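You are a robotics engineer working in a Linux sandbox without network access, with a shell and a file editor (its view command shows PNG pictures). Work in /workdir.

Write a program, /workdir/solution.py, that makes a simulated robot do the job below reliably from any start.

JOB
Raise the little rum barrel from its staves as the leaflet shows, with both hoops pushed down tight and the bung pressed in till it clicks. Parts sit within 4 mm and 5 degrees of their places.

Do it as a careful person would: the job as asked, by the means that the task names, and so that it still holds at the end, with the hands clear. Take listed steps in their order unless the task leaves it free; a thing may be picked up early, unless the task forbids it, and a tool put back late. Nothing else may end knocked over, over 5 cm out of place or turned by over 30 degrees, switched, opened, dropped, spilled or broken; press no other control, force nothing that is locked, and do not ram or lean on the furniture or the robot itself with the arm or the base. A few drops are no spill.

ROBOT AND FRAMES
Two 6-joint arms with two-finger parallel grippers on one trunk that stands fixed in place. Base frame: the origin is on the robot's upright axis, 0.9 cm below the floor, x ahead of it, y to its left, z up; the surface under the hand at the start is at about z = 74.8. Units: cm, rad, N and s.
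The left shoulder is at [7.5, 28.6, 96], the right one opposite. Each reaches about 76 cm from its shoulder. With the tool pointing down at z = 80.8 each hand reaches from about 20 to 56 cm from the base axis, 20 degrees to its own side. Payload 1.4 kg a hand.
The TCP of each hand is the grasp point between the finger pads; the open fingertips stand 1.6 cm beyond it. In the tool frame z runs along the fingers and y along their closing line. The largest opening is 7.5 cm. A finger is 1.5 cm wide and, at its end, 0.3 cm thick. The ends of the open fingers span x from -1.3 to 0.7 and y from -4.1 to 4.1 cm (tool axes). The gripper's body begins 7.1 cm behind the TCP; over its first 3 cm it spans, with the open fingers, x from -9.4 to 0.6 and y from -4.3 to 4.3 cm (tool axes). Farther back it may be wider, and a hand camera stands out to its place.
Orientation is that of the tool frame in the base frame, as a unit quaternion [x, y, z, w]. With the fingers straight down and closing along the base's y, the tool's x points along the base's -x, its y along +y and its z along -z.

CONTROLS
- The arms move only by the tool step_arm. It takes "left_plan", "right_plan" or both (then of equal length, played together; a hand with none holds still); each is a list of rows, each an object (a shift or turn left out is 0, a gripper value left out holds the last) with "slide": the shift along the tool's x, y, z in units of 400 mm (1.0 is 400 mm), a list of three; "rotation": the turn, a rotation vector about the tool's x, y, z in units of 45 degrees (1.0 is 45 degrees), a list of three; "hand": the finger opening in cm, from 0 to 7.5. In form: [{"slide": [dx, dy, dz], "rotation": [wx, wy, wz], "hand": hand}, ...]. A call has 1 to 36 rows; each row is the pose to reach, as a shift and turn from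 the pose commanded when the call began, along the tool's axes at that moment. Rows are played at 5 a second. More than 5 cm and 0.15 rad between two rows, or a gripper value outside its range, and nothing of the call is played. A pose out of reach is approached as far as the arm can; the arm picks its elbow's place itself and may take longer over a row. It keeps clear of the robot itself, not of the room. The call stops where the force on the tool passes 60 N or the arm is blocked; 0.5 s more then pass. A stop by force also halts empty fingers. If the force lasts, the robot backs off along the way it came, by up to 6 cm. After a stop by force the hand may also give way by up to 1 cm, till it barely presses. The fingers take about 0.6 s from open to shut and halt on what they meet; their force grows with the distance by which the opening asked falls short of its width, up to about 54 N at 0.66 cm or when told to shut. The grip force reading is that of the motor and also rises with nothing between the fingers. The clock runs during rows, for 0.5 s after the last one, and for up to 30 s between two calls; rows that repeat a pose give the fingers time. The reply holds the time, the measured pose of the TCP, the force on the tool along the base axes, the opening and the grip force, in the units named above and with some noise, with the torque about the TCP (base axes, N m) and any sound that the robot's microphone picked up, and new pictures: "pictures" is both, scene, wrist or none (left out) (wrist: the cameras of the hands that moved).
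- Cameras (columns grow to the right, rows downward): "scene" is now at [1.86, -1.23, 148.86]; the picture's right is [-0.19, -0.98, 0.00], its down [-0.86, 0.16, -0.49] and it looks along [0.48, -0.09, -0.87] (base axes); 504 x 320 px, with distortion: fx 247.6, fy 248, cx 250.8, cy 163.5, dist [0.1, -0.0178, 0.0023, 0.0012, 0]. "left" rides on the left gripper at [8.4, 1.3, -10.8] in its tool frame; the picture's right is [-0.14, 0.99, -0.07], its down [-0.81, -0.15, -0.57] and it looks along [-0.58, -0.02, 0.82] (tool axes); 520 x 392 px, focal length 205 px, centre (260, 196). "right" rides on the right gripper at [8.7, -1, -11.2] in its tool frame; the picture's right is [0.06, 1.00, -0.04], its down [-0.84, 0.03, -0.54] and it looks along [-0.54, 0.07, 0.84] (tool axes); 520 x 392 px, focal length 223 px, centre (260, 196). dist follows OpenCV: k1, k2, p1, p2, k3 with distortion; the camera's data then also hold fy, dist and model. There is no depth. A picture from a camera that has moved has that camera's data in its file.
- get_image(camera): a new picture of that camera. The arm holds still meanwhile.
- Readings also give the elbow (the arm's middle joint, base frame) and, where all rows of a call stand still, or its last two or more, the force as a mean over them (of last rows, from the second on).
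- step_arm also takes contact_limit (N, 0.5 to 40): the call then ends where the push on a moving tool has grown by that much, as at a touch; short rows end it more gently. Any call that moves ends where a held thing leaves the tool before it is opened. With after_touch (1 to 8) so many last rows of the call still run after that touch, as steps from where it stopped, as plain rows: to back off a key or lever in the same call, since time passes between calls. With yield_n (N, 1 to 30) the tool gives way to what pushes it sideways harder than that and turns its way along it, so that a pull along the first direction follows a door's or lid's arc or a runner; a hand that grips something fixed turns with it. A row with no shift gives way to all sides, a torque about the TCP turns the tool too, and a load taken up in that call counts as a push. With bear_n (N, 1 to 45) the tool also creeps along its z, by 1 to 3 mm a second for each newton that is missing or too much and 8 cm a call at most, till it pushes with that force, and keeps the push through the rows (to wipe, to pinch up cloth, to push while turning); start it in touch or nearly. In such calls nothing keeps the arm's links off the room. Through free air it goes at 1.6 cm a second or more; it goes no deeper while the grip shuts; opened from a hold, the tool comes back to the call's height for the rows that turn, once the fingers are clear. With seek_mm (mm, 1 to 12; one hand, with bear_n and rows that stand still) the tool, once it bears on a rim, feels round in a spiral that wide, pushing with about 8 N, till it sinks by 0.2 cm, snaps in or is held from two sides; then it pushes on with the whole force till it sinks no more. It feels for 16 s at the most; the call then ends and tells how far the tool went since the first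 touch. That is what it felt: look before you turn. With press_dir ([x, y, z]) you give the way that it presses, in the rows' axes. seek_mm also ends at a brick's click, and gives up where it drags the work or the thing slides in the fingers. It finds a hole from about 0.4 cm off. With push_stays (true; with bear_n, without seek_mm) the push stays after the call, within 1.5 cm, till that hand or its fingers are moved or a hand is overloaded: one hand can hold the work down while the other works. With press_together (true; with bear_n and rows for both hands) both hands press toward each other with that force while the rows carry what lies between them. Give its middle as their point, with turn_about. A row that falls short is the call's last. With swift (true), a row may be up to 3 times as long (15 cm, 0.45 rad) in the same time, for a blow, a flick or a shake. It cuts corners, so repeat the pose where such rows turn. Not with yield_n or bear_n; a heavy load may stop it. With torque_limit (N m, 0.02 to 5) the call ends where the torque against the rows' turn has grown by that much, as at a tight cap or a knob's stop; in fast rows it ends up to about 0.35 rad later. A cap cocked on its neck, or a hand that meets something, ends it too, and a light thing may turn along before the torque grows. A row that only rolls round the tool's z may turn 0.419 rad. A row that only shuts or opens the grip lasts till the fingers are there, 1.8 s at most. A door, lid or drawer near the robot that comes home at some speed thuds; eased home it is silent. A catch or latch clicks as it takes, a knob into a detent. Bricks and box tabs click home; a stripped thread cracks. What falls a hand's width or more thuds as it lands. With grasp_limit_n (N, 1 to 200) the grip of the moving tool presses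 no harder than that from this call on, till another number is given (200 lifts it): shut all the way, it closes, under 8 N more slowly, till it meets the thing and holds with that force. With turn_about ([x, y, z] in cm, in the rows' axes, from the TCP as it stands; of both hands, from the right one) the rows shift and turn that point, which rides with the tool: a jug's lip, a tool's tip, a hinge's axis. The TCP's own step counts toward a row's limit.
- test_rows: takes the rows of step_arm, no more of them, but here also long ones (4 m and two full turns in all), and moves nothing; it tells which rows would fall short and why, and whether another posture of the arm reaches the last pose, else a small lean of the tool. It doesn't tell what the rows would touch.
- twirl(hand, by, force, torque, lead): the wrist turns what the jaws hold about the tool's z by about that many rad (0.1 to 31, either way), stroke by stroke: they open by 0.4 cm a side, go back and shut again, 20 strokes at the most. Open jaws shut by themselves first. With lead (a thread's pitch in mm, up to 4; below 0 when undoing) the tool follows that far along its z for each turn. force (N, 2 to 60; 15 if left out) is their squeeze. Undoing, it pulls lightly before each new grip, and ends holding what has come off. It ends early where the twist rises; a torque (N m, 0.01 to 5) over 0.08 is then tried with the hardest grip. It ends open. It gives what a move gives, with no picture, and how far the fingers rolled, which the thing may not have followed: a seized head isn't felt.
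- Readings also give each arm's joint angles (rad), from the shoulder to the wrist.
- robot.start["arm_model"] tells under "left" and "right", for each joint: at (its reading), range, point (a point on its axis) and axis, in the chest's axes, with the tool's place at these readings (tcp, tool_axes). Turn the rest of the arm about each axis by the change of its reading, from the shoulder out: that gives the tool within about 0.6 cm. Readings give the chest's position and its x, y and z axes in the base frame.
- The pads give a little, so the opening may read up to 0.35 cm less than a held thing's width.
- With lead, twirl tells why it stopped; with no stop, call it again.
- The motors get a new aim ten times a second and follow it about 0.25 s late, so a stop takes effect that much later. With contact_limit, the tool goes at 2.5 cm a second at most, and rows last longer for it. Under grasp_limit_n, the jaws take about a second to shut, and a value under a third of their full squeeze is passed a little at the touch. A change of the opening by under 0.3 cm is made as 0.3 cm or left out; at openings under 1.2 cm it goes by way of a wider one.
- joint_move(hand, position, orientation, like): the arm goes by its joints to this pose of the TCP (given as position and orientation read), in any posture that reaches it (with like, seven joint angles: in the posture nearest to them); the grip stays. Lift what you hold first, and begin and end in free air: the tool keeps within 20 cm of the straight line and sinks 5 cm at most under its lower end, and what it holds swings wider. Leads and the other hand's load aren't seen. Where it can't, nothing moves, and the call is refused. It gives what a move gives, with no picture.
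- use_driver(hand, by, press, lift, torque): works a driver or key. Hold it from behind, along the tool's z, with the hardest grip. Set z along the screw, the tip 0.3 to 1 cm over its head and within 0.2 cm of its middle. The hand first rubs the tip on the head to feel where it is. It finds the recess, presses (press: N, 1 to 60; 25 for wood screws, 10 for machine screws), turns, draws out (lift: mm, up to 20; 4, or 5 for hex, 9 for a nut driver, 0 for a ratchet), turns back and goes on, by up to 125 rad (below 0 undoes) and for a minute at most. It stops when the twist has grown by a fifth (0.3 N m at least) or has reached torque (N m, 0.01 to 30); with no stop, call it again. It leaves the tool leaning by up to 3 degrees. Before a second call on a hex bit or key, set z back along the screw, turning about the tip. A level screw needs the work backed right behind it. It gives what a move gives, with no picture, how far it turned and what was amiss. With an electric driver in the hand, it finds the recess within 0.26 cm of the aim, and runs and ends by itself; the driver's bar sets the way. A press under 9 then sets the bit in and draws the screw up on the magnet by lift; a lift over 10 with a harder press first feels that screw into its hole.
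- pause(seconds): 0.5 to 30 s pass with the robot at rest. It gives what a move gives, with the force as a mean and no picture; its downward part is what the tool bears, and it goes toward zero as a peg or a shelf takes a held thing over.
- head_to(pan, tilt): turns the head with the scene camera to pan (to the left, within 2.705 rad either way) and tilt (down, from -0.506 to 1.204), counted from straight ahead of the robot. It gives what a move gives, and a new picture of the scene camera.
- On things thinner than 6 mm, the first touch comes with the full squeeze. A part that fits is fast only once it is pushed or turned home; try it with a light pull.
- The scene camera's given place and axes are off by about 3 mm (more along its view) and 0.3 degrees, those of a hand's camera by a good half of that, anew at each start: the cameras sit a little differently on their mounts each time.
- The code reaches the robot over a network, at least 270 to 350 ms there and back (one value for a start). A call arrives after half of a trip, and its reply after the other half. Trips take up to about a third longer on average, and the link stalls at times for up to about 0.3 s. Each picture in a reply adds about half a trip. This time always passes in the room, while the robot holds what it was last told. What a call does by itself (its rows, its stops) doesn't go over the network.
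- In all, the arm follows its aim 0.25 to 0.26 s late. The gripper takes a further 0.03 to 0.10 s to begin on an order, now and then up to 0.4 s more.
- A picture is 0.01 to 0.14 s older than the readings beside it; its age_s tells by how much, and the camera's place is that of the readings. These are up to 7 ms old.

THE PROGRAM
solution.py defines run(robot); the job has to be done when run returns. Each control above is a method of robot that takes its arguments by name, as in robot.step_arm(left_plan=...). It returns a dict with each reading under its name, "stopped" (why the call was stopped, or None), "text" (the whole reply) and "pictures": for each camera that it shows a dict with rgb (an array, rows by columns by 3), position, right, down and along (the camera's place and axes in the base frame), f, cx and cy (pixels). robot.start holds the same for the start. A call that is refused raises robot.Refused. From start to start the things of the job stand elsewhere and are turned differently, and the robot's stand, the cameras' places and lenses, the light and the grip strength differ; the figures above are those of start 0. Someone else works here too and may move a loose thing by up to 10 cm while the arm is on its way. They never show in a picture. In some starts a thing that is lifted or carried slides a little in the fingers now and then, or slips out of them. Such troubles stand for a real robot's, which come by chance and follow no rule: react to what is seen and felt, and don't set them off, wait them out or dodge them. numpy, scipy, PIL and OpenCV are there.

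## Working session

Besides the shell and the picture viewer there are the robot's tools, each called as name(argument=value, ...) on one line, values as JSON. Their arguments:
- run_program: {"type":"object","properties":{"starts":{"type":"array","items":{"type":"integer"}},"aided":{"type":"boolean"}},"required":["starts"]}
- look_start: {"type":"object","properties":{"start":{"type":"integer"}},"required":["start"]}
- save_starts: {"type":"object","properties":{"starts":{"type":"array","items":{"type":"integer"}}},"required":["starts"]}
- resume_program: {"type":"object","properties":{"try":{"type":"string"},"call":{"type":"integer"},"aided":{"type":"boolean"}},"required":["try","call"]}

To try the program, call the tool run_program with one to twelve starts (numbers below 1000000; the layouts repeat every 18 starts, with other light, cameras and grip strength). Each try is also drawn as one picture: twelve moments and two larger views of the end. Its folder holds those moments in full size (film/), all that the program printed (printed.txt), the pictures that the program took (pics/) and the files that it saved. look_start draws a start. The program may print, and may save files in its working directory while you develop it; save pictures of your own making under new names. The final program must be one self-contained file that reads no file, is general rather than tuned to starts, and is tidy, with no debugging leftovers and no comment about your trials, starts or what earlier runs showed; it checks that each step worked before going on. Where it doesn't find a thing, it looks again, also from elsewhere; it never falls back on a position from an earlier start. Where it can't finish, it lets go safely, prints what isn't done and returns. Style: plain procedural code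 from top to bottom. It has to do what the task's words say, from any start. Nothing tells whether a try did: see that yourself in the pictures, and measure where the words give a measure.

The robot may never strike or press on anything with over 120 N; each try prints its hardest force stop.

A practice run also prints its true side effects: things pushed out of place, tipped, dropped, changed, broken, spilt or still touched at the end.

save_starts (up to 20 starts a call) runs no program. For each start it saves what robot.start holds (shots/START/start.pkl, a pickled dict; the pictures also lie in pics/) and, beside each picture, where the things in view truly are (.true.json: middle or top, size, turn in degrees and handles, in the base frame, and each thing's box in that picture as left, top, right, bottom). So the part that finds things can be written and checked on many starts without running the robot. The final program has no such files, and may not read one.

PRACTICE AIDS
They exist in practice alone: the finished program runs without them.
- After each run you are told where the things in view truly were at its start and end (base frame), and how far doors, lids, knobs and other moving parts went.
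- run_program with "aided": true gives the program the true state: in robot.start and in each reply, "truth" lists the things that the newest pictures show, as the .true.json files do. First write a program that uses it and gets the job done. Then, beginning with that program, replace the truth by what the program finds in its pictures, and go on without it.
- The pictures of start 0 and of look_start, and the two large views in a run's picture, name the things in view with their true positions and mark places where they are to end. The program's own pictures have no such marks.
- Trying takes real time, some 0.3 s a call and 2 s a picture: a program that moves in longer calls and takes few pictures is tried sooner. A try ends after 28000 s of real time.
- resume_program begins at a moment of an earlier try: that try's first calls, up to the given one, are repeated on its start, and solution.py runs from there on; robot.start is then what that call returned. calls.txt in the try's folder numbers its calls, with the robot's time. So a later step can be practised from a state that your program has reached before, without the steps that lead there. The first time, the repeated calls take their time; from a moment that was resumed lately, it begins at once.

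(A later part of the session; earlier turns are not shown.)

```bash
cd /workdir && cat src/8_taking.py
```

```text
# ---------------------------------------------------------------- taking things and passing them on

STAND_OFF = 5.0
PASSED_ON = STAVES + tuple(HOOPS)
PARTS = PASSED_ON + ("head", "bung")
SQUARE = np.array(rectangle(-1, 1, -1, 1, 0))
LEADING_POINTS = {kind: SQUARE * [0.5, 1.8, 0] + [-1.1, 0, -STAVE_END] if kind in STAVES else 0.6 * SHAPES[kind]["radius"] * SQUARE
                  for kind in SHAPES}


def grip_family(spots, frames, slants, depths, widths, costs=0.0):
    """Grips that meet a thing at these spots, close along the frames' y and come along their z, slanted about y."""
    spot, flip, slant, depth = grid(np.arange(len(spots)), [0, np.pi], slants, depths)
    T = (shift(*np.transpose(spots)) @ frames)[spot] @ spin(EZ, flip) @ spin(EY, -slant) @ shift(0.3 * depth, 0, depth - FINGERTIP)
    return {"T": T, "held": T, "slide": 0 * depth, "width": np.broadcast_to(widths, len(spots))[spot], "span": np.max(widths) + 0 * depth,
            "cost": np.broadcast_to(costs, len(spots))[spot] + 0.8 * (slant - 0.2) ** 2 + 0.4 / depth ** 2}


def scoop_family(rims, tilts, width, span):
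    """Grips that slide one finger under a raised rim, which tilts up as they shut. The rims' y points down, their z inward."""
    rim, flip, slant, tilt, drop = grid(np.arange(len(rims)), [0, np.pi], [-0.1, 0.25, 0.6], tilts, [0.45, 0.6, 0.8, 1.0])
    fingers = spin(EZ, flip) @ spin(EY, -slant) @ shift(0, 0, -FINGERTIP)
    return {"T": rims[rim] @ shift(0, drop, -0.3) @ spin(EX, -tilt) @ shift(0, -span / 2 - 0.4) @ fingers,
            "held": rims[rim] @ shift(0, -width / 2, np.minimum(drop / np.sin(tilt), 2.0)) @ fingers,
            "slide": np.minimum(0.6 + drop / np.tan(tilt), 2.3), "width": width + 0 * drop, "span": span + 0 * drop,
            "cost": 1 + 2 * (slant - 0.1) ** 2 + 2 * (np.sin(tilt) / drop) ** 2 + 0.3 / drop ** 2}


def stave_grips(size):
    """By the edges, or by the faces from a side or from an end."""
    def radii(z):
        return [np.interp(z, STAVE_SECTIONS[:, 0], column) for column in STAVE_SECTIONS.T[1:]]

    z, roll, way = grid([-5.0, -4.0, -3.0, -1.5, 0, 1.5, 4.0, 5.0], [-0.2, 0, 0.2], [1, -1])
    outside = radii(z)[1]
    families = [grip_family(size * np.c_[outside * np.cos(EIGHTH / 2) - STAVE_RADIUS, 0 * z, z],
                            spin(EZ, roll) @ spin(EY, way * np.pi / 2), [-0.6, -0.3, 0, 0.25, 0.5, 0.75, 1.0], [0.42, 0.55, 0.7, 0.9, 1.4],
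                            2 * size * outside * np.sin(EIGHTH / 2), 0.01 * (z + 2) ** 2 + 2.5 * abs(roll))]
    z, roll, way = grid([-5.2, -3.5, -1.8, 0, 1.4, 3.7], [-0.2, 0, 0.2], [1, -1])
    inside, outside = radii(z)
    families.append(grip_family(size * np.c_[(inside + outside) / 2 - STAVE_RADIUS, 0 * z, z],
                                spin(EY, -0.04 * z) @ spin(EZ, roll) @ spin(EX, way * np.pi / 2) @ spin(EZ, np.pi / 2),
                                [-0.4, -0.1, 0.2, 0.5, 0.8], [0.8, 1.4], size * (outside - inside), 0.01 * (z + 2) ** 2 + 3 * abs(roll)))
    for z, lean, way, depth in ((-6.3, 0.17, 0, 1.1), (6.27, -0.21, np.pi, 1.0)):
        inside, outside = radii(z)
        families.append(grip_family(size * np.array([[(inside + outside) / 2 - STAVE_RADIUS, 0, z]]),
                                    spin(EY, lean) @ spin(EX, way) @ spin(EZ, np.pi / 2), np.arange(-0.2, 0.9, 0.12), [depth],
                                    size * (outside - inside)))
        rim = shift(-0.5 * size, 0, np.sign(z) * size * STAVE_END) @ spin(EY, lean) @ spin(EX, way) @ spin(EZ, -np.pi / 2)
        families.append(scoop_family(rim[None], [0.2, 0.35, 0.5], size * 1.4, 6.6))
    z, way = grid([-6.5, -5.5, -4.5, -3, 4, 5, 6], [1, -1])
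    rims = shift(*size * np.array([radii(z)[1] * np.cos(EIGHTH / 2) - STAVE_RADIUS, way * radii(z)[1] * np.sin(EIGHTH / 2), z]))
    families.append(scoop_family(rims @ spin(EX, way * np.pi / 2) @ spin(EZ, -np.pi / 2), [0.4, 0.55, 0.7, 0.85], size * 1.3, 5.2))
    z, way = grid([-2, 0, 2], [1, -1])
    rims = shift(*size * np.array([radii(z)[0] - STAVE_RADIUS, 2.35 * way, z]))
    families.append(scoop_family(rims @ spin(EX, way * np.pi / 2) @ spin(EZ, np.pi / 2), [0.35, 0.5], size * 1.3, 5.2))
    return joined(families)


def round_grips(size, kind):
    """The head by its collar, the bung by its cap, a hoop or the foot's band by its wall."""
    around = spin(EZ, np.arange(24) * np.pi / 12)
    if kind in ("head", "bung"):
        height, width = (1.7, 3.12) if kind == "head" else (2.2, 2.52)
        number, roll = grid(np.arange(24), [-0.2, 0, 0.2] if kind == "head" else [-0.9, -0.8, -0.7, -0.5, 0, 0.5, 0.7, 0.8, 0.9])
        return grip_family(size * height * around[number, :3, 2], around[number] @ spin(EX, np.pi + roll), [-0.55, -0.28, 0, 0.28, 0.55],
                           [0.65], size * (width * np.cos(roll) + 1.3 * np.sin(abs(roll))), 6 * abs(roll))
    lower, upper, height = HOOPS.get(kind, (5.28, 6.29, BAND_HEIGHT))
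    return grip_family(size * apply(around, [[0, upper - 0.08, height]])[:, 0],
                       around @ spin(EX, np.pi + np.arctan2(lower - upper, height)), [-0.55, -0.28, 0, 0.28, 0.5, 0.75],
                       [0.55 * min(height, 3) * size], 0.3)


def grips_for(w, kind):
    """Poses of the tool on a thing, with its width there and what speaks against each. The firm ones serve in mid-air."""
    kind = kind.replace("tap", "oak")
    if kind not in w["grips"]:
        grips = w["grips"][kind] = stave_grips(w["size"]) if kind in STAVES else round_grips(w["size"], kind)
        grips["firm"] = (grips["cost"] < grips["cost"].min() + 0.15) | by_upper_end(grips) & (grips["slide"] == 0)
    return w["grips"][kind]


def by_upper_end(grips):
    return (grips["held"][:, 2, 3] > 5.3) & (grips["held"][:, 2, 2] < -0.5) & (grips["width"] < 3)


def reach_costs(w, hand, least, poses, *more):
    """How awkward these tool poses are for this arm, each together with the further ones, and its postures in them."""
    q, room = postures(w, hand, poses)
    for other in more:
        near, other_room = postures(w, hand, other)
        room = np.where(abs(near - q).max(-1) < 0.7, np.minimum(room, other_room), 0)
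    return np.where(room > least, 0.08 / np.maximum(room, 0.03), np.inf), q


def with_air(w, scene, q, costs, least, count=400):
    """Adds to the lowest of these costs for a lack of air around the postures; the others are given up."""
    best = np.argsort(costs)[:count]
    best, result = best[np.isfinite(costs[best])], np.full(len(costs), np.inf)
    if len(best):
        air = clearance(w, scene, q[best])
        result[best] = np.where(air > least, costs[best] + 0.1 / (air - least + 0.15).clip(0.1), np.inf)
    return result


def taking_costs(w, hand, thing, grips, onward=0.0, without=(), gaps=(1.8, 0.8)):
    """For each grip: how awkward it is to take the thing so from where it lies and go on, and the opening for it."""
    poses, lowest = thing["T"] @ grips["T"], hull(w, thing)[:, 2].min()
    scene = scene_for(w, hand, None, without, alone=True) | {"floor": lowest if abs(lowest - w["table"]) < 0.7 else w["table"]}
    costs, q = reach_costs(w, hand, 0.02, poses, poses @ shift(0, 0, -STAND_OFF), shift(-1, 0, 3) @ poses,
                           poses @ shift(0, 0, grips["slide"]))
    tips = apply(poses, FINGERTIP * EZ + SQUARE * [0.45, 0.5, 0] + SQUARE * EY * np.where(grips["slide"], grips["span"], grips["width"])[:, None, None] / 2)
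    costs += grips["cost"] + onward + np.where(tips[..., 2].min(1) > scene["floor"], 0, np.inf)
    best, openings = np.full(len(costs), np.inf), np.zeros(len(costs))
    for span in np.unique(grips["span"]):
        for gap, extra in zip(gaps, (np.where(grips["slide"], np.inf, 0), 0.7)):
            scene["opening"] = min(span + gap, 7.5)
            tried = with_air(w, scene, q, np.where(grips["span"] == span, costs + extra, np.inf), 0.08, 500)
            for back in (1.5, STAND_OFF):
                tried = with_air(w, scene, joints_for(hand, poses @ shift(0, 0, -back)), tried, 0.15, 100)
            openings, best = np.where(tried < best, scene["opening"], openings), np.minimum(tried, best)
    return best, openings


def upright(thing, places):
    return thing["kind"] in STAVES and places[..., 2, 2].min() > 0.9


def hovering(thing, places):
    """Where a thing is held before it is set down at these places."""
    return places @ shift(1.5, 0, 4.5) if upright(thing, places) else shift(0, 0, 3.5) @ places


def placing_costs(w, hand, thing, grips, places, least_room, least_air):
    """For each grip and each of these poses of the thing: how awkward it is to set it down there from above."""
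    costs = np.full((len(grips["held"]), len(places)), np.inf)
    usable = by_upper_end(grips) if upright(thing, places) else grips["cost"] < grips["cost"].min() + 1.2
    for family in (usable & (grips["width"] > 4), usable & (grips["width"] <= 4)):
        if family.any():
            poses, above = ((T @ grips["held"][family, None]).reshape(-1, 4, 4) for T in (places, hovering(thing, places)))
            reach, q = reach_costs(w, hand, least_room, poses, above, poses @ shift(0, 0, -3.5))
            scene = scene_for(w, hand, grips["width"][family].max() + 0.6, [thing], alone=True) | {"load": np.zeros((0, 3))}
            reach += np.repeat(grips["cost"][family], len(places))
            costs[family] = with_air(w, scene, q, reach, least_air).reshape(-1, len(places))
    return costs


def steer(w, hand, thing, place, eyes, within, tries=4):
    """Brings the tool, or what it holds, to a pose in the thing's frame, as seen by these hands. Gives the last miss."""
    arm = w["arms"][hand]
    for _ in range(tries):
        glide(w, hand, thing["T"] @ place @ (inverse(arm["grip"]) if arm["held"] else pose()))
        check_hold(w, hand)
        look(w, *eyes)
        now = arm["held"]["T"] if arm["held"] else tool(w, hand)
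        marks = w["size"] * LEADING_POINTS[arm["held"]["kind"]] if arm["held"] else FINGERTIP * np.array([EZ])
        miss = norm(apply(now, marks) - apply(thing["T"] @ place, marks)).max()
        say("  steer", hand, "miss", miss, apply(inverse(thing["T"] @ place) @ now, marks).mean(0) - marks.mean(0), np.degrees(difference(inverse(thing["T"] @ place) @ now, pose())[:3]))  # DEV
        if miss < within:
            break
    return miss


def confirm(w, thing):
    """Gives up the belief about a thing that the last look didn't bear out."""
    if thing["shown"] > 25 and thing["support"] < 0.45:
        if not holder(w, thing):
            lose(thing)
        raise RuntimeError("the %s is not where it was thought to be" % thing["kind"])


def close_on(w, hand, thing, grips, number):
    """Shuts the fingers on a thing, and checks its width between them."""
    arm = w["arms"][hand]
    before = arm["opening"]
    set_fingers(w, hand, 0)
    if not max(grips["width"][number] - 0.55, 0.08) < arm["opening"] < grips["width"][number] + 0.4:
        set_fingers(w, hand, before)
        glide(w, hand, tool(w, hand) @ shift(0, 0, -STAND_OFF))
        raise RuntimeError("the %s hand missed its grip on the %s" % (hand, thing["kind"]))
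    giver = holder(w, thing)
    if giver:
        w["arms"][giver]["held"] = None
    arm.update(held=thing, width=grips["width"][number])
    if grips["slide"][number]:
        put(w, thing, tool(w, hand) @ inverse(grips["held"][number]), [0.15] * 3 + [0.6] * 3)
    else:
        off_centre = (inverse(tool(w, hand)) @ thing["T"] @ grips["T"][number])[1, 3]
        put(w, thing, shift(*-off_centre * tool(w, hand)[:3, 1]) @ thing["T"], [0.06] * 3 + [0.3] * 3)


def approach(w, hand, thing, grip, opening):
    """Brings the tool to a pose on a thing that lies on the table."""
    park(w, OTHER[hand])
    travel(w, hand, joints_for(hand, thing["T"] @ grip @ shift(0, 0, -STAND_OFF)), opening)
    forget(w, thing["terms"], [0.03] * 3 + [0.2] * 3, 1.0)
    look(w, hand, reaches=(12, 7, 4, 2))
    confirm(w, thing)
    steer(w, hand, thing, grip @ shift(0, 0, -2), [hand], 0.3, 2)
    confirm(w, thing)
    steer(w, hand, thing, grip, [hand], 0.15, 2)


def take(w, hand, thing, grips, number, opening):
    """Takes a thing from where it lies, and lifts it clear."""
    approach(w, hand, thing, grips["T"][number], opening)
    if grips["slide"][number]:
        start = thing["T"] @ grips["T"][number]
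        glide(w, hand, shift(*grips["slide"][number] * unit(start[:3, 2] * [1, 1, 0])) @ start, step=0.4)
    close_on(w, hand, thing, grips, number)
    lift(w, hand, 6)
    inspect(w, thing, hand)


def relocate(w, thing, guesses, *eyes):
    """Finds a thing that may have jumped to near any of these poses, the likeliest first."""
    views, found = [picture(w, hand) for hand in eyes], []
    others = [other for other in known(w, thing, the(w, "leaflet")) if any(in_sight(view, other, 42) for view in views)]
    for T in guesses:
        guess = {"kind": thing["kind"], "T": T}
        found.append((settle(w, views, guess, others, (14, 8, 4, 2), ANY_WAY / 2), guess["T"]))
        share, T = max(found, key=lambda pair: pair[0])
        if share > 0.85 - 0.005 * len(found):
            break
    say("  inspect", len(found), found[0][0], share, difference(T, thing["T"]))  # DEV
    put(w, thing, T if share > 0.5 else thing["T"], [0.04] * 3 + [0.3] * 3)
    fit_world(w, views, (6, 4, 2), PLAY / 4, 42)
    dev_look(w, views)  # DEV
    return views


def inspect(w, thing, *eyes):
    """Finds how a held thing sits in the hand, also where it has slid or turned in the fingers."""
    fingers = tool(w, holder(w, thing))
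    slips = w["dice"].normal(0, [0.12, 0.2, 0.06, 0.5, 0.1, 0.5], (40, 6)) * np.minimum(np.arange(40) / 10, 1.5)[:, None]
    return relocate(w, thing, [fingers @ nudged(pose(), slip) @ inverse(fingers) @ thing["T"] for slip in slips], *eyes)


def lift(w, hand, height):
    """Raises the tool, and draws it in where the arm is too short for that."""
    start = tool(w, hand)
    inward = unit((arm_root(hand) - start[:3, 3]) * [1, 1, 0])
    poses = shift(*np.transpose(height * (EZ + np.arange(0, 1, 0.1)[:, None] * inward))) @ start
    glide(w, hand, poses[np.minimum(postures(w, hand, poses)[1], 0.02).argmax()])
    check_hold(w, hand)


def park(w, hand):
    if norm(joints(w, hand) - PARKED) > 0.3:
        travel(w, hand, PARKED)


def crowding(many, one):
    """For each of many grips on a thing: how much that gripper and one in the other grip are in each other's way."""
    balls = np.r_[PALM_BALLS, [(0, 0, 0.6, 1), (-0.8, 0, -1.4, 1.7), (-2, 0, -4.4, 2.8)]]
    gaps = (cdist(apply(many, balls[:, :3]).reshape(-1, 3), apply(one, balls[:, :3])) - balls[:, 3]).min(1)
    gaps = (gaps.reshape(len(many), -1) - balls[:, 3]).min(1)
    return np.where(gaps > 1, 2 / gaps.clip(1, 4), np.inf)


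def meeting_poses(w, count):
    return pose(Rotation.random(count, random_state=w["dice"]).as_matrix(),
                w["dice"].uniform([26, -20, w["table"] + 10], [48, 20, w["table"] + 34], (count, 3)))


def passing_costs(w, grips, held):
    """For each giving hand, each firm grip of the other, and each of these tool poses of its own: how awkward that is."""
    firm, marks = grips["T"][grips["firm"]], [[0, 0, 0], [-4, 0, -16], [9, 0, -12]]
    if "chances" not in grips:
        poses = meeting_poses(w, 5000)
        left, right = (np.float32([postures(w, hand, poses @ T)[1] > 0.15 for T in firm]) for hand in HANDS)
        grips["chances"] = {"left": right @ left.T, "right": left @ right.T}
    like = cdist(apply(held, marks).reshape(-1, 9), apply(firm, marks).reshape(-1, 9)).argmin(1)
    costs = np.array([crowding(held, T) for T in firm]) + grips["cost"][grips["firm"], None] + 0.7
    return {hand: costs + 5 / (grips["chances"][hand][:, like] + 0.5) for hand in HANDS}


def onward_costs(w, thing, grips, places):
    """For each hand and grip: how awkward it is to get the thing to one of the places, from hand to hand if need be."""
    placing = onward = {hand: placing_costs(w, hand, thing, grips, places, 0.14, 0.0).min(1) for hand in HANDS}
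    if thing["kind"] in PASSED_ON:
        passing = grips["passing"] = grips.get("passing") or passing_costs(w, grips, grips["held"])
        for _ in range(3):
            onward = {hand: np.minimum(placing[hand], (passing[hand] + onward[OTHER[hand]][grips["firm"], None]).min(0)) for hand in HANDS}
    say("placing", [placing[hand].min() for hand in HANDS])  # DEV
    return onward


def plan_meeting(w, giver, grips, onward, variety):
    """The giver's posture for passing on what it holds, and the grip in which the other hand takes it."""
    arm, taker = w["arms"][giver], OTHER[giver]
    own, back, poses = inverse(arm["grip"]), shift(0, 0, -STAND_OFF), meeting_poses(w, 40000)
    costs = np.where(grips["firm"], onward, np.inf)
    costs[grips["firm"]] += passing_costs(w, grips, own[None])[giver][:, 0]
    chosen = np.argsort(costs + w["dice"].uniform(0, variety, len(costs)))[:15]
    giving, _ = reach_costs(w, giver, 0.1, poses @ own, poses @ own @ back)
    giving += 0.03 * (poses[:, 2, 3] - w["table"]) + 0.1 * (12 - inside_table(w, poses[:, :3, 3])).clip(0)
    giving += 0.1 * (18 - norm(poses[:, :2, 3] - site_of(w))).clip(0)
    poses, giving = poses[np.isfinite(giving)], giving[np.isfinite(giving)]
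    tools = poses @ grips["T"][chosen, None]
    total = reach_costs(w, taker, 0.1, tools, tools @ back)[0] + giving + costs[chosen, None]
    scenes = scene_for(w, giver, alone=True), scene_for(w, taker, 7.5, alone=True)
    for k, n in zip(*np.unravel_index(np.argsort(total, None)[:min(np.isfinite(total).sum(), 600)], total.shape)):
        giver_q = joints_for(giver, poses[n] @ own @ np.array([pose(), back]))
        taker_q = joints_for(taker, tools[k, n] @ np.array([pose(), back]))
        (a, radii), (b, _) = arm_balls(giver, giver_q, arm["width"] + 2), arm_balls(taker, taker_q, grips["width"][chosen[k]] + 2)
        gaps = norm(a[:, None, :, None] - b[None, :, None]) - radii - radii[:, None]
        if (gaps.min() > 0.8 and min(gaps[..., -10:].min(), gaps[..., -10:, :].min()) > 3
                and min(clearance(w, scene, q).min() for scene, q in zip(scenes, (giver_q, taker_q))) > 2.5):
            return giver_q[0], chosen[k]
    return None


def pass_on(w, giver, posture, grips, number):
    """Passes what one hand holds to the other."""
    taker, thing, grip = OTHER[giver], w["arms"][giver]["held"], grips["T"][number]
    park(w, taker)
    travel(w, giver, posture)
    inspect(w, thing, giver)
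    travel(w, taker, joints_for(taker, thing["T"] @ grip @ shift(0, 0, -STAND_OFF)), min(grips["width"][number] + 2.2, 7.5))
    inspect(w, thing, *HANDS)
    confirm(w, thing)
    steer(w, taker, thing, grip @ shift(0, 0, -3), HANDS, 0.4, 2)
    steer(w, taker, thing, grip, HANDS, 0.15, 3)
    close_on(w, taker, thing, grips, number)
    set_fingers(w, giver, w["arms"][giver]["width"] + 2)
    glide(w, giver, tool(w, giver) @ shift(0, 0, -STAND_OFF))
    check_hold(w, taker)
    inspect(w, thing, *HANDS)
    confirm(w, thing)


def present_grip(w, hand):
    arm = w["arms"][hand]
    return {"held": inverse(arm["grip"])[None], "width": np.array([arm["width"]]), "cost": np.zeros(1)}


def burden(w, thing):
    """The things that lie on this one."""
    own = skin(w, thing)
    plan, found = cKDTree(own[:, :2]), []
    for other in known(w, thing, the(w, "leaflet")):
        points = skin(w, other)
        gap, below = plan.query(points[:, :2], distance_upper_bound=0.25)
        rise = points[gap < 1, 2] - own[below[gap < 1], 2]
        if len(rise) > 10 and rise.mean() > 0.5 and not other["kind"].endswith("block"):
            found.append(other)
    return found


def pick_up(w, things, grips, onward):
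    """Takes the handiest of these like things, those near the foot first. Tells whether any could be taken."""
    options = []
    for thing in things:
        for hand in HANDS if not burden(w, thing) else ():
            costs, openings = taking_costs(w, hand, thing, grips, onward[hand])
            costs += 0.2 * min(norm(thing["T"][:2, 3] - site_of(w) - [5, 0]), 25)
            options.append((costs.min(), hand, thing, grips, costs.argmin(), openings[costs.argmin()]))
    cost, *choice = min(options, key=lambda option: option[0], default=[np.inf])
    if np.isfinite(cost):
        say("take", choice[1]["kind"], choice[1]["T"][:3, 3], choice[0], "costs", np.array([o[0] for o in options]).round(1), "grip", grips["T"][choice[3]][:3, 3], grips["T"][choice[3]][:3, 2], choice[4])  # DEV
        take(w, *choice)
    return np.isfinite(cost)


def fetch(w, things, places):
    """Gets the handiest of these like things into a hand that can set it at one of the places. Gives hand and place."""
    lay_aside(w, things)
    grips = grips_for(w, things[0]["kind"])
    onward = onward_costs(w, things[0], grips, places)
    if not any(holder(w, thing) for thing in things) and not pick_up(w, things, grips, onward):
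        any(free_up(w, thing, site_of(w)) for thing in things)
        raise RuntimeError("no hand could take the %s as it lay" % things[0]["kind"])
    thing = next(thing for thing in things if holder(w, thing))
    for _ in range(5):
        hand = holder(w, thing)
        snap(w, "held")  # DEV
        costs = placing_costs(w, hand, thing, present_grip(w, hand), places, 0.05, -0.35)[0]
        if np.isfinite(costs.min()):
            return hand, costs.argmin()
        meeting = thing["kind"] in PASSED_ON and (plan_meeting(w, hand, grips, onward[OTHER[hand]], 0.5)
                                                  or plan_meeting(w, hand, grips, onward[OTHER[hand]], 6))
        if not meeting:
            break
        say("pass", hand, meeting[0], grips["T"][meeting[1]][:3, 3], grips["T"][meeting[1]][:3, 2])  # DEV
        pass_on(w, hand, meeting[0], grips, meeting[1])
    raise RuntimeError("no hand can bring the %s to its place" % thing["kind"])


def let_go(w, hand, gap=0.6):
    arm = w["arms"][hand]
    thing, arm["held"] = arm["held"], None
    set_fingers(w, hand, max(arm["width"], arm["opening"]) + gap)
    put(w, thing, thing["T"], [0.04] * 3 + [0.3] * 3)
    glide(w, hand, tool(w, hand) @ shift(0, 0, -3.5))


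# ---------------------------------------------------------------- making room on the table

def plan_of(w, things):
    """The things' outlines as seen from above."""
    return cKDTree(np.concatenate([hull(w, thing)[::2, :2] for thing in things] + [np.zeros((1, 2))]))


def free_places(w, thing, site):
    """Poses in which a thing can lie on the bare table, clear of the others and of the barrel's site."""
    x, y, yaw, side = w["dice"].uniform([24, -48, 0, 0], [56, 48, 2 * np.pi, 1], (3000, 4)).T
    places = shift(x, y) @ spin(EZ, yaw)
    if thing["kind"] in STAVES:
        places = places @ spin(EY, np.where((side > 0.5) | (thing["kind"] == "tap stave"), -np.pi / 2, np.pi / 2))
    points = apply(places, carrying(w, {}, thing, pose())["load"])
    places[:, 2, 3] += w["table"] - (w["size"] * SHAPES[thing["kind"]]["quads"] @ places[:, 2, :3].T).min((0, 1))
    air = np.minimum(plan_of(w, known(w, thing)).query(points[..., :2], distance_upper_bound=9)[0], inside_table(w, points) - 2)
    air = np.minimum(air, norm(points[..., :2] - site) - 11).min(1)
    return places[np.argsort(0.02 * norm(places[:, :2, 3] - [35, 0]) - air.clip(max=3.5))[:min((air > 0.8).sum(), 50)]]


def set_down(w, thing, places):
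    """Takes a thing to one of these poses on the table."""
    if not len(places):
        raise RuntimeError("no room on the table for the %s" % thing["kind"])
    hand, number = fetch(w, [thing], places)
    say("set down", thing["kind"], places[number][:3, 3])  # DEV
    park(w, OTHER[hand])
    travel(w, hand, joints_for(hand, hovering(thing, places[number]) @ inverse(w["arms"][hand]["grip"])))
    look(w, hand)
    for height in (1.2, -0.1):
        steer(w, hand, {"T": shift(0, 0, height)}, places[number], [hand], 0.4, 2)
    let_go(w, hand, 1.2)
    look(w, hand, reaches=(12, 7, 4, 2))
    park(w, hand)
    confirm(w, thing)


def ease_of_taking(w, thing, without=()):
    return min(taking_costs(w, hand, thing, grips_for(w, thing["kind"]), 0, without)[0].min() for hand in HANDS)


def shoves(w, thing):
    """Ways to push a thing along the table: a frame at its outline with x along the push, the stroke, and its pose then."""
    is_stave, axis = thing["kind"] in STAVES, thing["T"][:3, 2]
    for number in range(0, 8, 1 + is_stave):
        frame = shift(*thing["T"][:2, 3], w["table"]) @ spin(EZ, np.arctan2(axis[1], axis[0]) + number * EIGHTH)
        points = apply(inverse(frame), hull(w, thing))
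        for aside, stroke in [(0, 4), (0, 8)] + [(-5.5, 4.5), (5.5, 4.5)] * (is_stave and number % 4 == 2):
            across = points[abs(points[:, 1] - aside) < 1.2, 0]
            move = spin(EZ, -np.arctan(stroke / aside)) if aside else shift(stroke)
            if len(across):
                yield (frame @ shift(across.max() - 0.5 if thing["kind"] in HOOPS else across.min(), aside), stroke,
                       frame @ move @ inverse(frame) @ thing["T"])


def plan_shove(w, thing):
    """The push with shut fingers that makes a thing easiest to take: its cost, the hand, its first and last pose."""
    back, yaw, pitch = grid([0.7, 1.2, 1.8], [-0.5, 0, 0.5], [-0.5, 0, 0.3, 0.55, 0.75, 0.9])
    hooks = grip_family(np.outer(-back, EX), spin(EZ, yaw) @ spin(EY, pitch) @ END_FOR_END @ spin(EZ, np.pi / 2),
                        [-0.3, 0, 0.3, 0.6], [1.0], 0.0, abs(yaw) + 2 * pitch ** 2)
    tips = apply(hooks["T"], FINGERTIP * EZ + SQUARE * [0.6, 0.25, 0])
    hooks["T"][:, :3, 3] += np.c_[-np.repeat(back, len(tips) // len(back)), 0 * tips[:, 0, 0], 0.3 + np.ptp(tips[..., 2], axis=1) / 2] - tips.mean(1)
    lying = [other for other in loose(w, *PARTS) if other is not thing and not upright(other, other["T"])]
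    firm, light = (cKDTree(np.concatenate([hull(w, other) for other in group] + [np.zeros((1, 3))])) for group in (known(w, thing, *lying), lying))
    best, points = (np.inf,), w["size"] * SHAPES[thing["kind"]]["edge"][::3]
    for frame, stroke, result in shoves(w, thing):
        swept = apply(tool_line(thing["T"], result, 1.5)[1:], points)
        cost = sum(weight * np.isfinite(tree.query(swept, distance_upper_bound=0.4)[0]).any(1).mean() for weight, tree in ((12, firm), (4, light)))
        if inside_table(w, result[:3, 3]) < 6 or cost > 8:
            continue
        far = min(norm(result[:2, 3] - arm_root(hand)[:2]) for hand in HANDS)
        cost += min(ease_of_taking(w, thing | {"T": result}, [thing]), 8) + 0.2 * abs(far - 40)
        tools = hooks | {"T": inverse(thing["T"]) @ frame @ hooks["T"]}
        ends = frame @ shift(stroke + 0.5) @ hooks["T"]
        for hand in HANDS if cost < best[0] else ():
            reach, q = reach_costs(w, hand, 0.02, ends, shift(0, 0, 3) @ ends)
            costs = taking_costs(w, hand, thing, tools, cost + with_air(w, scene_for(w, hand, 0, [thing], True), q, reach, 0.1), gaps=[0])[0]
            if costs.min() < best[0]:
                best = costs.min(), hand, tools["T"][costs.argmin()], inverse(thing["T"]) @ ends[costs.argmin()], result
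    return best


def shove(w, thing):
    """Pushes a thing to where it can be taken. Tells whether there was a way to."""
    cost, *plan = plan_shove(w, thing)
    if plan:
        hand, first, last, result = plan
        say("shove", thing["kind"], thing["T"][:3, 3], "to", result[:3, 3], hand, cost)  # DEV
        approach(w, hand, thing, first, 0)
        glide(w, hand, thing["T"] @ last, step=0.4)
        thing["T"] = result
        lift(w, hand, 5)
        park(w, hand)
        lose(thing)
        look_around(w)
    return bool(plan)


def neighbours(w, thing):
    """The loose parts close to a thing, the nearest first."""
    plan = plan_of(w, [thing])
    gaps = [(plan.query(hull(w, other)[::3, :2])[0].min() - 0.3 * (hull(w, other)[:, 2].max() - w["table"]), other)
            for other in loose(w, *PARTS) if other is not thing]
    return [other for gap, other in sorted(gaps, key=lambda pair: pair[0]) if gap < 3]


def free_up(w, thing, site, depth=2):
    """Does one thing toward getting at a part: lays aside what is in its way, or pushes it. Tells whether it could."""
    above, near = burden(w, thing), neighbours(w, thing)
    crowded = above or np.isfinite(ease_of_taking(w, thing, near))
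    if not crowded and shove(w, thing):
        return True
    for other in above or near:
        if not burden(w, other) and np.isfinite(ease_of_taking(w, other)):
            set_down(w, other, free_places(w, other, site))
            return True
    return bool(crowded and shove(w, thing)) or depth > 0 and any(free_up(w, other, site, depth - 1) for other in near)
```

```bash
cd /workdir && cat src/6_finding.py
```

```text
# ---------------------------------------------------------------- finding the things

STAVES = ("oak stave", "tap stave")
KINDS = (["foot", "leaflet"] + ["stave block"] * 2 + ["head"] + ["oak stave"] * 8
         + ["bung block", "wide hoop", "small hoop", "bung"])
ROUND = ("wide hoop", "small hoop", "bung")
YAW_RANGE = {"foot": 0.4, "head": 0.4, "bung block": 0.8, "leaflet": 0.6, "stave block": 1.6} | dict.fromkeys(ROUND, 0.01)
END_FOR_END = spin(EX, np.pi)
BOTH_WAYS = (pose(), END_FOR_END)
CELL = 0.5
IN_SHADE = np.array([STEEL, WALNUT, FELT, FELT, FELT, WALNUT, FELT, PAPER])     # what each paint may look like there
LEVEL, ANY_WAY = np.array([0.01, 0.01, 0.15, 1.2, 1.2, 0.15]), np.array([0.2, 0.2, 0.15, 0.8, 0.8, 0.6])


def known(w, *but):
    return [thing for thing in w["things"] if thing["T"] is not None and not any(thing is other for other in but)]


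def loose(w, *kinds):
    return [thing for thing in known(w) if thing["kind"] in kinds and thing["seat"] is None]


def the(w, kind):
    return next(thing for thing in w["things"] if thing["kind"] == kind)


def site_of(w):
    """Where on the table the foot stands, or last stood."""
    foot = the(w, "foot")
    return (foot["was"] if foot["T"] is None else foot["T"])[:2, 3]


def skin(w, thing):
    return apply(thing["T"], w["size"] * SHAPES[thing["kind"]]["skin"])


def find_table(w, views):
    """Notes the table's tone in each camera, and for each cell of the plan how far inside the table's edge it is."""
    for hand, arm in w["arms"].items():
        seen = [plan_view(view, tones(view["smooth"]), w["table"], 1.0)[plan_view(view, bluish(view), w["table"], 1.0) > 0]
                for view in views if view["hand"] == hand]
        arm["table tone"] = np.median(np.concatenate(seen), 0)
    bare = layer(views, [likeness(w, view)[TABLE] * view["clear"] for view in views], w["table"]) > 0.4
    _, patches, facts, _ = cv2.connectedComponentsWithStats(cv2.morphologyEx(bare.astype(np.uint8), cv2.MORPH_OPEN, np.ones((3, 3))))
    top = np.zeros(bare.shape, np.uint8)
    cv2.fillConvexPoly(top, cv2.convexHull(cv2.findNonZero(np.uint8((patches > 0) & (facts[patches, -1] > 300)))), 1)
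    w["inside"] = CELL * (cv2.distanceTransform(top, cv2.DIST_L2, 5) - cv2.distanceTransform(1 - top, cv2.DIST_L2, 5))


def inside_table(w, points):
    return sample(w["inside"] + 99, (points[..., 1::-1] - AREA[0, ::-1]) / CELL) - 99


def layer(views, images, height):
    """The mean, from 0 to 1, of what the views' images show at each cell of the plan at this height."""
    total, count = sum(plan_view(view, cv2.merge([image, 255 * view["clear"]]), height, CELL).astype(np.float32)
                       for view, image in zip(views, images)).transpose(2, 0, 1)
    return total / (count + 100)


def painted(w, view, things):
    """The paint that each pixel of the view should show."""
    outlines, planes, paints = faces_in_view(w, view, things)
    image = np.full(view["clear"].shape, TABLE, np.uint8)
    for face in np.argsort(dot(planes, rays(view, outlines.mean(1)))):
        cv2.fillConvexPoly(image, np.round(outlines[face]).astype(np.int32), int(paints[face]))
    return image


def unexplained(w, view, things, covered):
    """The view's likeness to each paint and, as a last layer, the pixels that these things don't account for.

    Where they may be covered, they account only for the pixels that have their colour."""
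    like, paint = likeness(w, view), painted(w, view, things)
    done = paint != TABLE
    if covered:
        done &= (np.take_along_axis(like, np.minimum(paint, PAPER)[None], 0)[0] > 60) | (paint > PAPER)
    free = view["clear"] > cv2.morphologyEx(np.uint8(done), cv2.MORPH_CLOSE, np.ones((5, 5)))
    return np.r_[np.where(free, like, np.minimum(like, 70) * view["clear"]), free[None]]


def probes(w, kind, turn, count):
    """Points on the side of a thing that is up when it is turned so, with their normals, paints and weights."""
    shape = SHAPES[kind]
    normal, paint = shape["normal"][shape["skin face"]], shape["paint"][shape["skin face"]]
    usable = (paint < BRASS) & (True if turn is None else (normal @ turn[2] > 0.1) & (shape["skin"] @ turn[2] < 8.5))
    paints = np.unique(paint[usable])
    picks = [w["dice"].choice(np.flatnonzero(usable & (paint == one)), count // len(paints)) for one in paints]
    weight = np.concatenate([np.full(len(pick), np.sqrt(np.sum(usable & (paint == one)))) for one, pick in zip(paints, picks)])
    picks = np.concatenate(picks)
    return w["size"] * shape["skin"][picks], normal[picks], paint[picks], weight / weight.sum()


def attitudes(kind):
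    """The ways in which such a thing may lie: its turn, and how far above the table."""
    if kind in STAVES:
        return [(spin(EY, np.pi / 2 + pitch) @ spin(EZ, roll), lift) for roll in (0, -0.6, 0.6, -1.2, 1.2, -1.9, 1.9, np.pi)
                for pitch, lift in ((0, 0), (0, 1.5), (0, 3), (0.2, 0), (0.2, 1.5), (0.4, 0))]
    if kind.endswith("block"):
        return [(pose(), 0), (spin(EY, np.pi / 2), 0), (spin(EY, np.pi), 0)]
    return [(pose(), 0)]


def rough_places(w, views, images, kind, count):
    """The poses on the table at which the colours in all views agree best with such a thing."""
    paints = [paint for paint in np.unique(SHAPES[kind]["paint"]) if paint < BRASS]
    heights = np.arange(0, 8.5, 0.75)
    volume = np.pad([[layer(views, [image[paint] for image in images], w["table"] + height) for height in heights]
                     for paint in paints], ((0, 0), (0, 0), (60, 60), (60, 60)))
    steps = np.array(volume.strides) // volume.itemsize
    likely = cv2.dilate(volume.max((0, 1))[60:-60, 60:-60], np.ones([27 if kind in HOOPS else 17] * 2)) > 0.4
    cells = np.argwhere(likely & (w["inside"] > (-6 if kind == "leaflet" else 2.5)))
    cells = cells[(cells % (1 if kind in ROUND else 2) == 0).all(1)]
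    best, poses = np.zeros(len(cells)), np.zeros((len(cells), 4, 4))
    for attitude, lift in attitudes(kind):
        body = apply(attitude, w["size"] * SHAPES[kind]["skin"])
        points, _, paint, weight = probes(w, kind, attitude[:3, :3], 120 if kind == "leaflet" else 36)
        points = apply(attitude, points)
        beside = np.repeat(points, 8, 0) + 2 * unit(w["dice"].normal(size=(8 * len(points), 3)) * [1, 1, 0])
        beside = w["dice"].choice(beside[cKDTree(body[:, :2]).query(beside[:, :2])[0] > 0.6], len(points) // 2)
        points, weight = np.r_[points, beside], np.r_[weight, np.full(len(beside), -0.6 / len(beside))]
        paint = np.searchsorted(paints, np.r_[paint, np.full(len(beside), paint[weight.argmax()])])
        most = YAW_RANGE.get(kind, 3.14) if attitude[2, 2] ** 2 > 0.9 else 3.14
        for yaw in np.arange(-most, most, np.pi / 18):
            T = shift(0, 0, lift - body[:, 2].min()) @ spin(EZ, yaw)
            x, y, z = np.round(apply(T, points) / [CELL, CELL, heights[1]]).astype(int).T
            score = volume.ravel()[((cells + 60) @ steps[2:])[:, None] + np.c_[paint, z.clip(0, len(heights) - 1), x, y] @ steps] @ weight.astype(np.float32)
            poses[score > best], best = T @ attitude, np.maximum(score, best)
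    poses[:, :3, 3] += np.c_[AREA[0] + CELL * cells, np.full(len(cells), w["table"])]
    return list(poses[peaks(cells, best, 0.15, count)])


def peaks(cells, scores, least, count):
    chosen = []
    while len(chosen) < count and scores.max(initial=0) > least:
        chosen.append(scores.argmax())
        scores = scores * (norm(cells - cells[chosen[-1]]) * CELL > 3)
    return chosen


def standing_places(w, views, images):
    """Poses of staves that seem to stand on end."""
    wood = [image[[OAK, CHAR, WALNUT, FELT]].max(0) for image in images]
    tall = np.mean([cv2.dilate(layer(views, wood, w["table"] + height), np.ones((2, 2))) for height in (4, 7, 10, 13)], 0)
    cells, probe, places = np.argwhere(w["inside"] > 2), probes(w, "oak stave", None, 160), []
    for cell in cells[peaks(cells, (tall - 0.5 * cv2.blur(tall, (21, 21)))[w["inside"] > 2], 0.42, 3)]:
        yaw, out, aside = grid(np.arange(0, 6.2, 0.3), [-0.3, 0.5, 1.3], [-1, 0, 1])
        poses = shift(*AREA[0] + CELL * cell, w["table"] + 8.2) @ spin(EZ, yaw) @ shift(out, aside)
        scores = colour_scores(w, views, images, "oak stave", poses, probe)
        places += [poses[scores.argmax()]] if scores.max() > 0.3 else []
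    slot, yaw = grid(BLOCK_SLOTS, [-np.pi / 2, np.pi / 2])
    slots = {"stave block": shift(0, w["size"] * slot) @ spin(EZ, yaw) @ shift(*w["size"] * np.array([1.31, 0, 7])) @ spin(EY, 0.03),
             "foot": stave_seat(w, np.arange(8), lean=0.02)}
    for poses in [thing["T"] @ slots[thing["kind"]] for thing in known(w) if thing["kind"] in slots and thing["T"][2, 2] > 0.9]:
        places += list(poses[colour_scores(w, views, images, "oak stave", poses, probe) > 0.3])
    return places


def colour_scores(w, views, images, kind, poses, probe):
    """For each pose, from 0 to 1: how well the pictures show the thing's paints there, and other ones around it."""
    shape, turns = SHAPES[kind], poses[:, :3, :3].transpose(0, 2, 1)
    points, normals, paint, weight = probe
    rim = np.linspace(0, len(shape["edge"]) - 1, 100).astype(int)
    rim_normals = shape["normal"][shape["edge faces"][:, rim]]
    points = apply(poses, np.r_[points, w["size"] * shape["edge"][rim] + 0.5 * unit(rim_normals.sum(0))]).astype(np.float32)
    normals, rim_normals = (normals @ turns).astype(np.float32), (rim_normals[:, None] @ turns).astype(np.float32)
    paint = np.r_[paint, shape["paint"][shape["edge faces"][0, rim]]]
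    shaded = np.where(np.pad(normals[..., 2] < 0.45, ((0, 0), (0, 100))), IN_SHADE[paint], paint)
    sums = np.array([[0], [0.05], [1], [2]]) + np.zeros(len(poses))
    for view, image in zip(views, images):
        sight = points - view["T"][:3, 3].astype(np.float32)
        u, v = np.moveaxis(np.clip(pixels(view, sight @ view["T"][:3, :3].astype(np.float32)) + 0.5, 0,
                                   np.array(image.shape[:0:-1]) - 1).astype(int), -1, 0)
        like, clear = np.maximum(image[paint, v, u], image[shaded, v, u]) / np.float32(255), image[-1, v, u]
        shown = np.maximum(-dot(unit(sight[:, :-100]), normals), 0) * np.maximum(clear[:, :-100], 0.15)
        outline = np.not_equal(*(dot(rim_normals, sight[:, -100:]) < 0)) * clear[:, -100:]
        sums += [shown * np.where(clear, like, 0.3)[:, :-100] @ weight, shown @ weight, dot(outline, like[:, -100:]), outline.sum(1)]
    return sums[0] / sums[1] * (1 - 0.7 * sums[2] / sums[3])


def search_colours(w, views, images, thing, spread):
    """Moves a thing, by about this spread, to where its colours fit best. Gives that score."""
    probe = probes(w, thing["kind"], None, 160)
    middle, scatter = np.zeros(6), np.eye(6)
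    for _ in range(8):
        tries = w["dice"].multivariate_normal(middle, scatter, 80)
        poses = pose(spin(tries[:, :3] * spread[:3])[:, :3, :3] @ thing["T"][:3, :3], thing["T"][:3, 3] + tries[:, 3:] * spread[3:])
        scores = colour_scores(w, views, images, thing["kind"], poses, probe)
        good = tries[np.argsort(0.002 * dot(tries, tries) - scores)[:12]]
        middle, scatter = good.mean(0), 0.8 * (good - middle).T @ (good - middle) / len(good) + 0.1 * scatter
    thing["T"] = nudged(thing["T"], middle * spread)
    return scores.max()


def views_of(views, point, count):
    """The numbers of the views that show this place best."""
    around = point + 4 * np.transpose(grid([-1, 0, 1], [-1, 0, 1], [0]))
    merit = np.array([sample(view["clear"], pixels(view, apply(inverse(view["T"]), around))).mean()
                      / norm(view["T"][:3, 3] - point) for view in views])
    return [k for k in np.argsort(-merit)[:count] if merit[k] >= 0.3 * merit.max()]


def overlap(w, thing, other):
    """The share of a thing's skin that lies on the other's."""
    return np.mean(cKDTree(skin(w, other)).query(skin(w, thing)[::5], distance_upper_bound=0.5)[0] < 0.5)


def floating(w, thing, others):
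    """Whether a thing would lie neither well on the table nor on or near any of the others."""
    own = skin(w, thing)[::5]
    return (inside_table(w, thing["T"][:3, 3]) < 2.5 and thing["kind"] != "leaflet"
            or own[:, 2].min() > w["table"] + 1.5 and all(cdist(own, skin(w, other)[::3]).min() > 1 for other in others))


def try_place(w, views, images, kind, T, others, spread):
    """Fits such a thing from this rough pose on. Its merit tells how well colours and edges bear it out."""
    guess = {"kind": kind, "T": T}
    chosen = views_of(views, T[:3, 3], 7)
    views, images = [views[k] for k in chosen], [images[k] for k in chosen]
    guess["colour"] = search_colours(w, views, images, guess, spread)
    others = [other for other in others if norm(other["T"][:3, 3] - T[:3, 3]) < 25]
    guess["support"] = settle(w, views, guess, others, (16, 10, 5) if kind == "leaflet" else (8, 5, 3, 2), spread)
    guess["merit"] = (guess["colour"] + 2 * guess["support"]) / 3 + 0.2 * (kind == "leaflet")
    return guess


def find_things(w, views, kinds, keenness=0):
    """Looks in these views for such things whose place is not known; the keener, the more places it tries."""
    for kind in dict.fromkeys(kinds):
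        lost = [thing for thing in w["things"] if thing["T"] is None and thing["kind"] == kind]
        if not lost:
            continue
        images = [unexplained(w, view, known(w), kind != "bung") for view in views]
        for image in images if keenness else ():
            image[OAK:-1] = np.maximum(image[OAK:-1], (255 - image[TABLE]) // 4 * (1 + keenness) * image[-1])
        places = rough_places(w, views, images, kind, len(lost) + 3 + 5 * keenness)
        if kind in STAVES:
            places = standing_places(w, views, images) + places
        if kind == "leaflet":
            places = [T @ pose(np.eye(3) * scale / w["size"]) for T in places[:2] for scale in (1.0, 1.05, 1.1)]
        places += [thing["was"] @ shift(*step * (EZ if kind in STAVES else EY)) for thing in lost if "was" in thing
                   for step in (0, -2.5, 2.5)]
        guesses = []
        for T in places:
            if kind == "leaflet" or sum(guess["merit"] > 0.72 for guess in guesses) < len(lost):
                guess = try_place(w, views, images, kind, T, known(w), ANY_WAY if kind in STAVES else LEVEL)
                twins = [other for other in guesses + known(w) if overlap(w, guess, other) > 0.3]
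                if all(guess["merit"] > twin.get("merit", np.inf) for twin in twins):
                    guesses = [other for other in guesses if not any(other is twin for twin in twins)] + [guess]
        for guess in guesses:
            guess["merit"] -= 0.3 * floating(w, guess, known(w) + [other for other in guesses if other is not guess and other["merit"] > 0.5])
        guesses.sort(key=lambda guess: -guess["merit"])
        w["dbg"].append((kind, [(g["colour"], g["support"], g.get("margin", 0)) for g in guesses]))  # DEV
        for thing, guess in zip(lost, guesses):
            if guess["merit"] > 0.6 - 0.05 * keenness:
                thing["T"] = guess["T"]
                forget(w, thing["terms"], [0.02] * 3 + [0.3] * 3)


def end_signs(w, views, thing):
    """By how much a stave fits the views better as it is believed to be than end for end."""
    views = [views[k] for k in views_of(views, thing["T"][:3, 3], 7)]
    others = [other for other in known(w, thing) if norm(other["T"][:3, 3] - thing["T"][:3, 3]) < 25]
    same, turned = (settle(w, views, {"kind": "oak stave", "T": thing["T"] @ turn}, others, (4, 2, 2), ANY_WAY / 3) for turn in BOTH_WAYS)
    return same - turned


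def put(w, thing, T, spread):
    """Believes the thing to be at this pose, give or take the spread."""
    thing["T"], hand = T, holder(w, thing)
    forget(w, thing["terms"], spread)
    if hand:
        w["arms"][hand]["grip"] = inverse(tool(w, hand)) @ T


def lose(thing):
    thing.update(was=thing["T"], T=None, seat=None, sought=0, ends=0, tap=np.zeros(2), kind=thing["kind"].replace("tap", "oak"))


def tap_signs(w, views, things):
    """For each of these staves, both ways round: how often the views show brass where its tap would be, less how often none."""
    points = np.concatenate([apply(thing["T"] @ turn, w["size"] * TAP_POINTS) for thing in things for turn in BOTH_WAYS])
    plain = [thing | {"kind": thing["kind"].replace("tap", "oak")} for thing in known(w)]
    signs = -10.0 * (points[:, 2] < w["table"] - 0.6) * (inside_table(w, points) > 0)
    for view in views:
        ahead, eye = apply(inverse(view["T"]), points), view["T"][:3, 3]
        spots = pixels(view, ahead)
        depth, _ = first_hits(view, faces_in_view(w, view, plain), spots)
        behind = eye + (points - eye) * (w["table"] - eye[2]) / np.minimum(points[:, 2:] - eye[2], -0.01)
        paint, tone = painted(w, view, plain), tones(view["smooth"]) - w["arms"][view["hand"]]["table tone"]
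        bare, oak = (sample(cv2.erode(np.uint8(paint == one), np.ones((7, 7))), spots) for one in (TABLE, OAK))
        warmth = sample(cv2.dilate(tone @ np.float32([0, 0.4, 1]), np.ones((3, 3))), spots)
        glints = sample(cv2.morphologyEx(tone[..., 0], cv2.MORPH_GRADIENT, np.ones((5, 5))), spots)
        brass = np.where(oak, np.minimum(2 * glints - 0.5, 0.5), np.clip(5 * (warmth - 0.3), -1, bare * (inside_table(w, behind) > 2)))
        signs += sample(view["clear"], spots) * (depth > ahead[:, 2]) * (ahead[:, 2] > 2) * brass
    return signs.reshape(len(things), 2, -1).mean(2)


def study_staves(w, views, things):
    """Adds what the views tell about which way round these staves are and which has the tap. Tells whether a belief changed."""
    changed = False
    for thing, signs in zip(things, tap_signs(w, views, things) if things else ()):
        thing["tap"] = thing["tap"] + signs
        thing["ends"] += end_signs(w, views, thing) + 0.1 * signs.clip(0, 2) @ [1, -1]
        if thing["ends"] < 0:
            put(w, thing, thing["T"] @ END_FOR_END, ANY_WAY / 4)
            thing["ends"], thing["tap"], changed = -thing["ends"], thing["tap"][::-1], True
    staves = [thing for thing in known(w) if thing["kind"] in STAVES]
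    for thing in staves:
        kind = STAVES[bool(thing is max(staves, key=lambda one: one["tap"][0]) and thing["tap"][0] > -1)]
        thing["kind"], changed = kind, changed or kind != thing["kind"]
    say("  study", *["%s %d %.1f/%.1f" % (t["kind"][0], 100 * t["ends"], *t["tap"]) for t in things]) if DEV.get("live") else 0  # DEV
    return changed


def take_stock(w, views):
    """Checks the things against these views, and finds those that are missing or have been moved."""
    for keenness in range(4):
        fit_world(w, views, (4, 2), PLAY, 60)
        for thing in known(w, the(w, "leaflet")):
            least = 0.35 if thing["seat"] is not None else 0.5 if thing["kind"] in HOOPS else 0.73
            if keenness < 2 and thing["support"] < least and thing["shown"] > 40 and not holder(w, thing):
                lose(thing)
        if keenness == 3 or len(known(w)) == len(KINDS):
            break
        find_things(w, views, KINDS, keenness)
    study_staves(w, views, loose(w, *STAVES))


def find_size(w, views):
    """Finds the size that the parts come in, from the staves."""
    find_things(w, views, ["oak stave"])
    forget(w, [SIZE_TERM], 0.05)
    fit_world(w, views, (8, 6, 4, 3), PLAY / 3, 45)
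    for thing in known(w):
        lose(thing)
```

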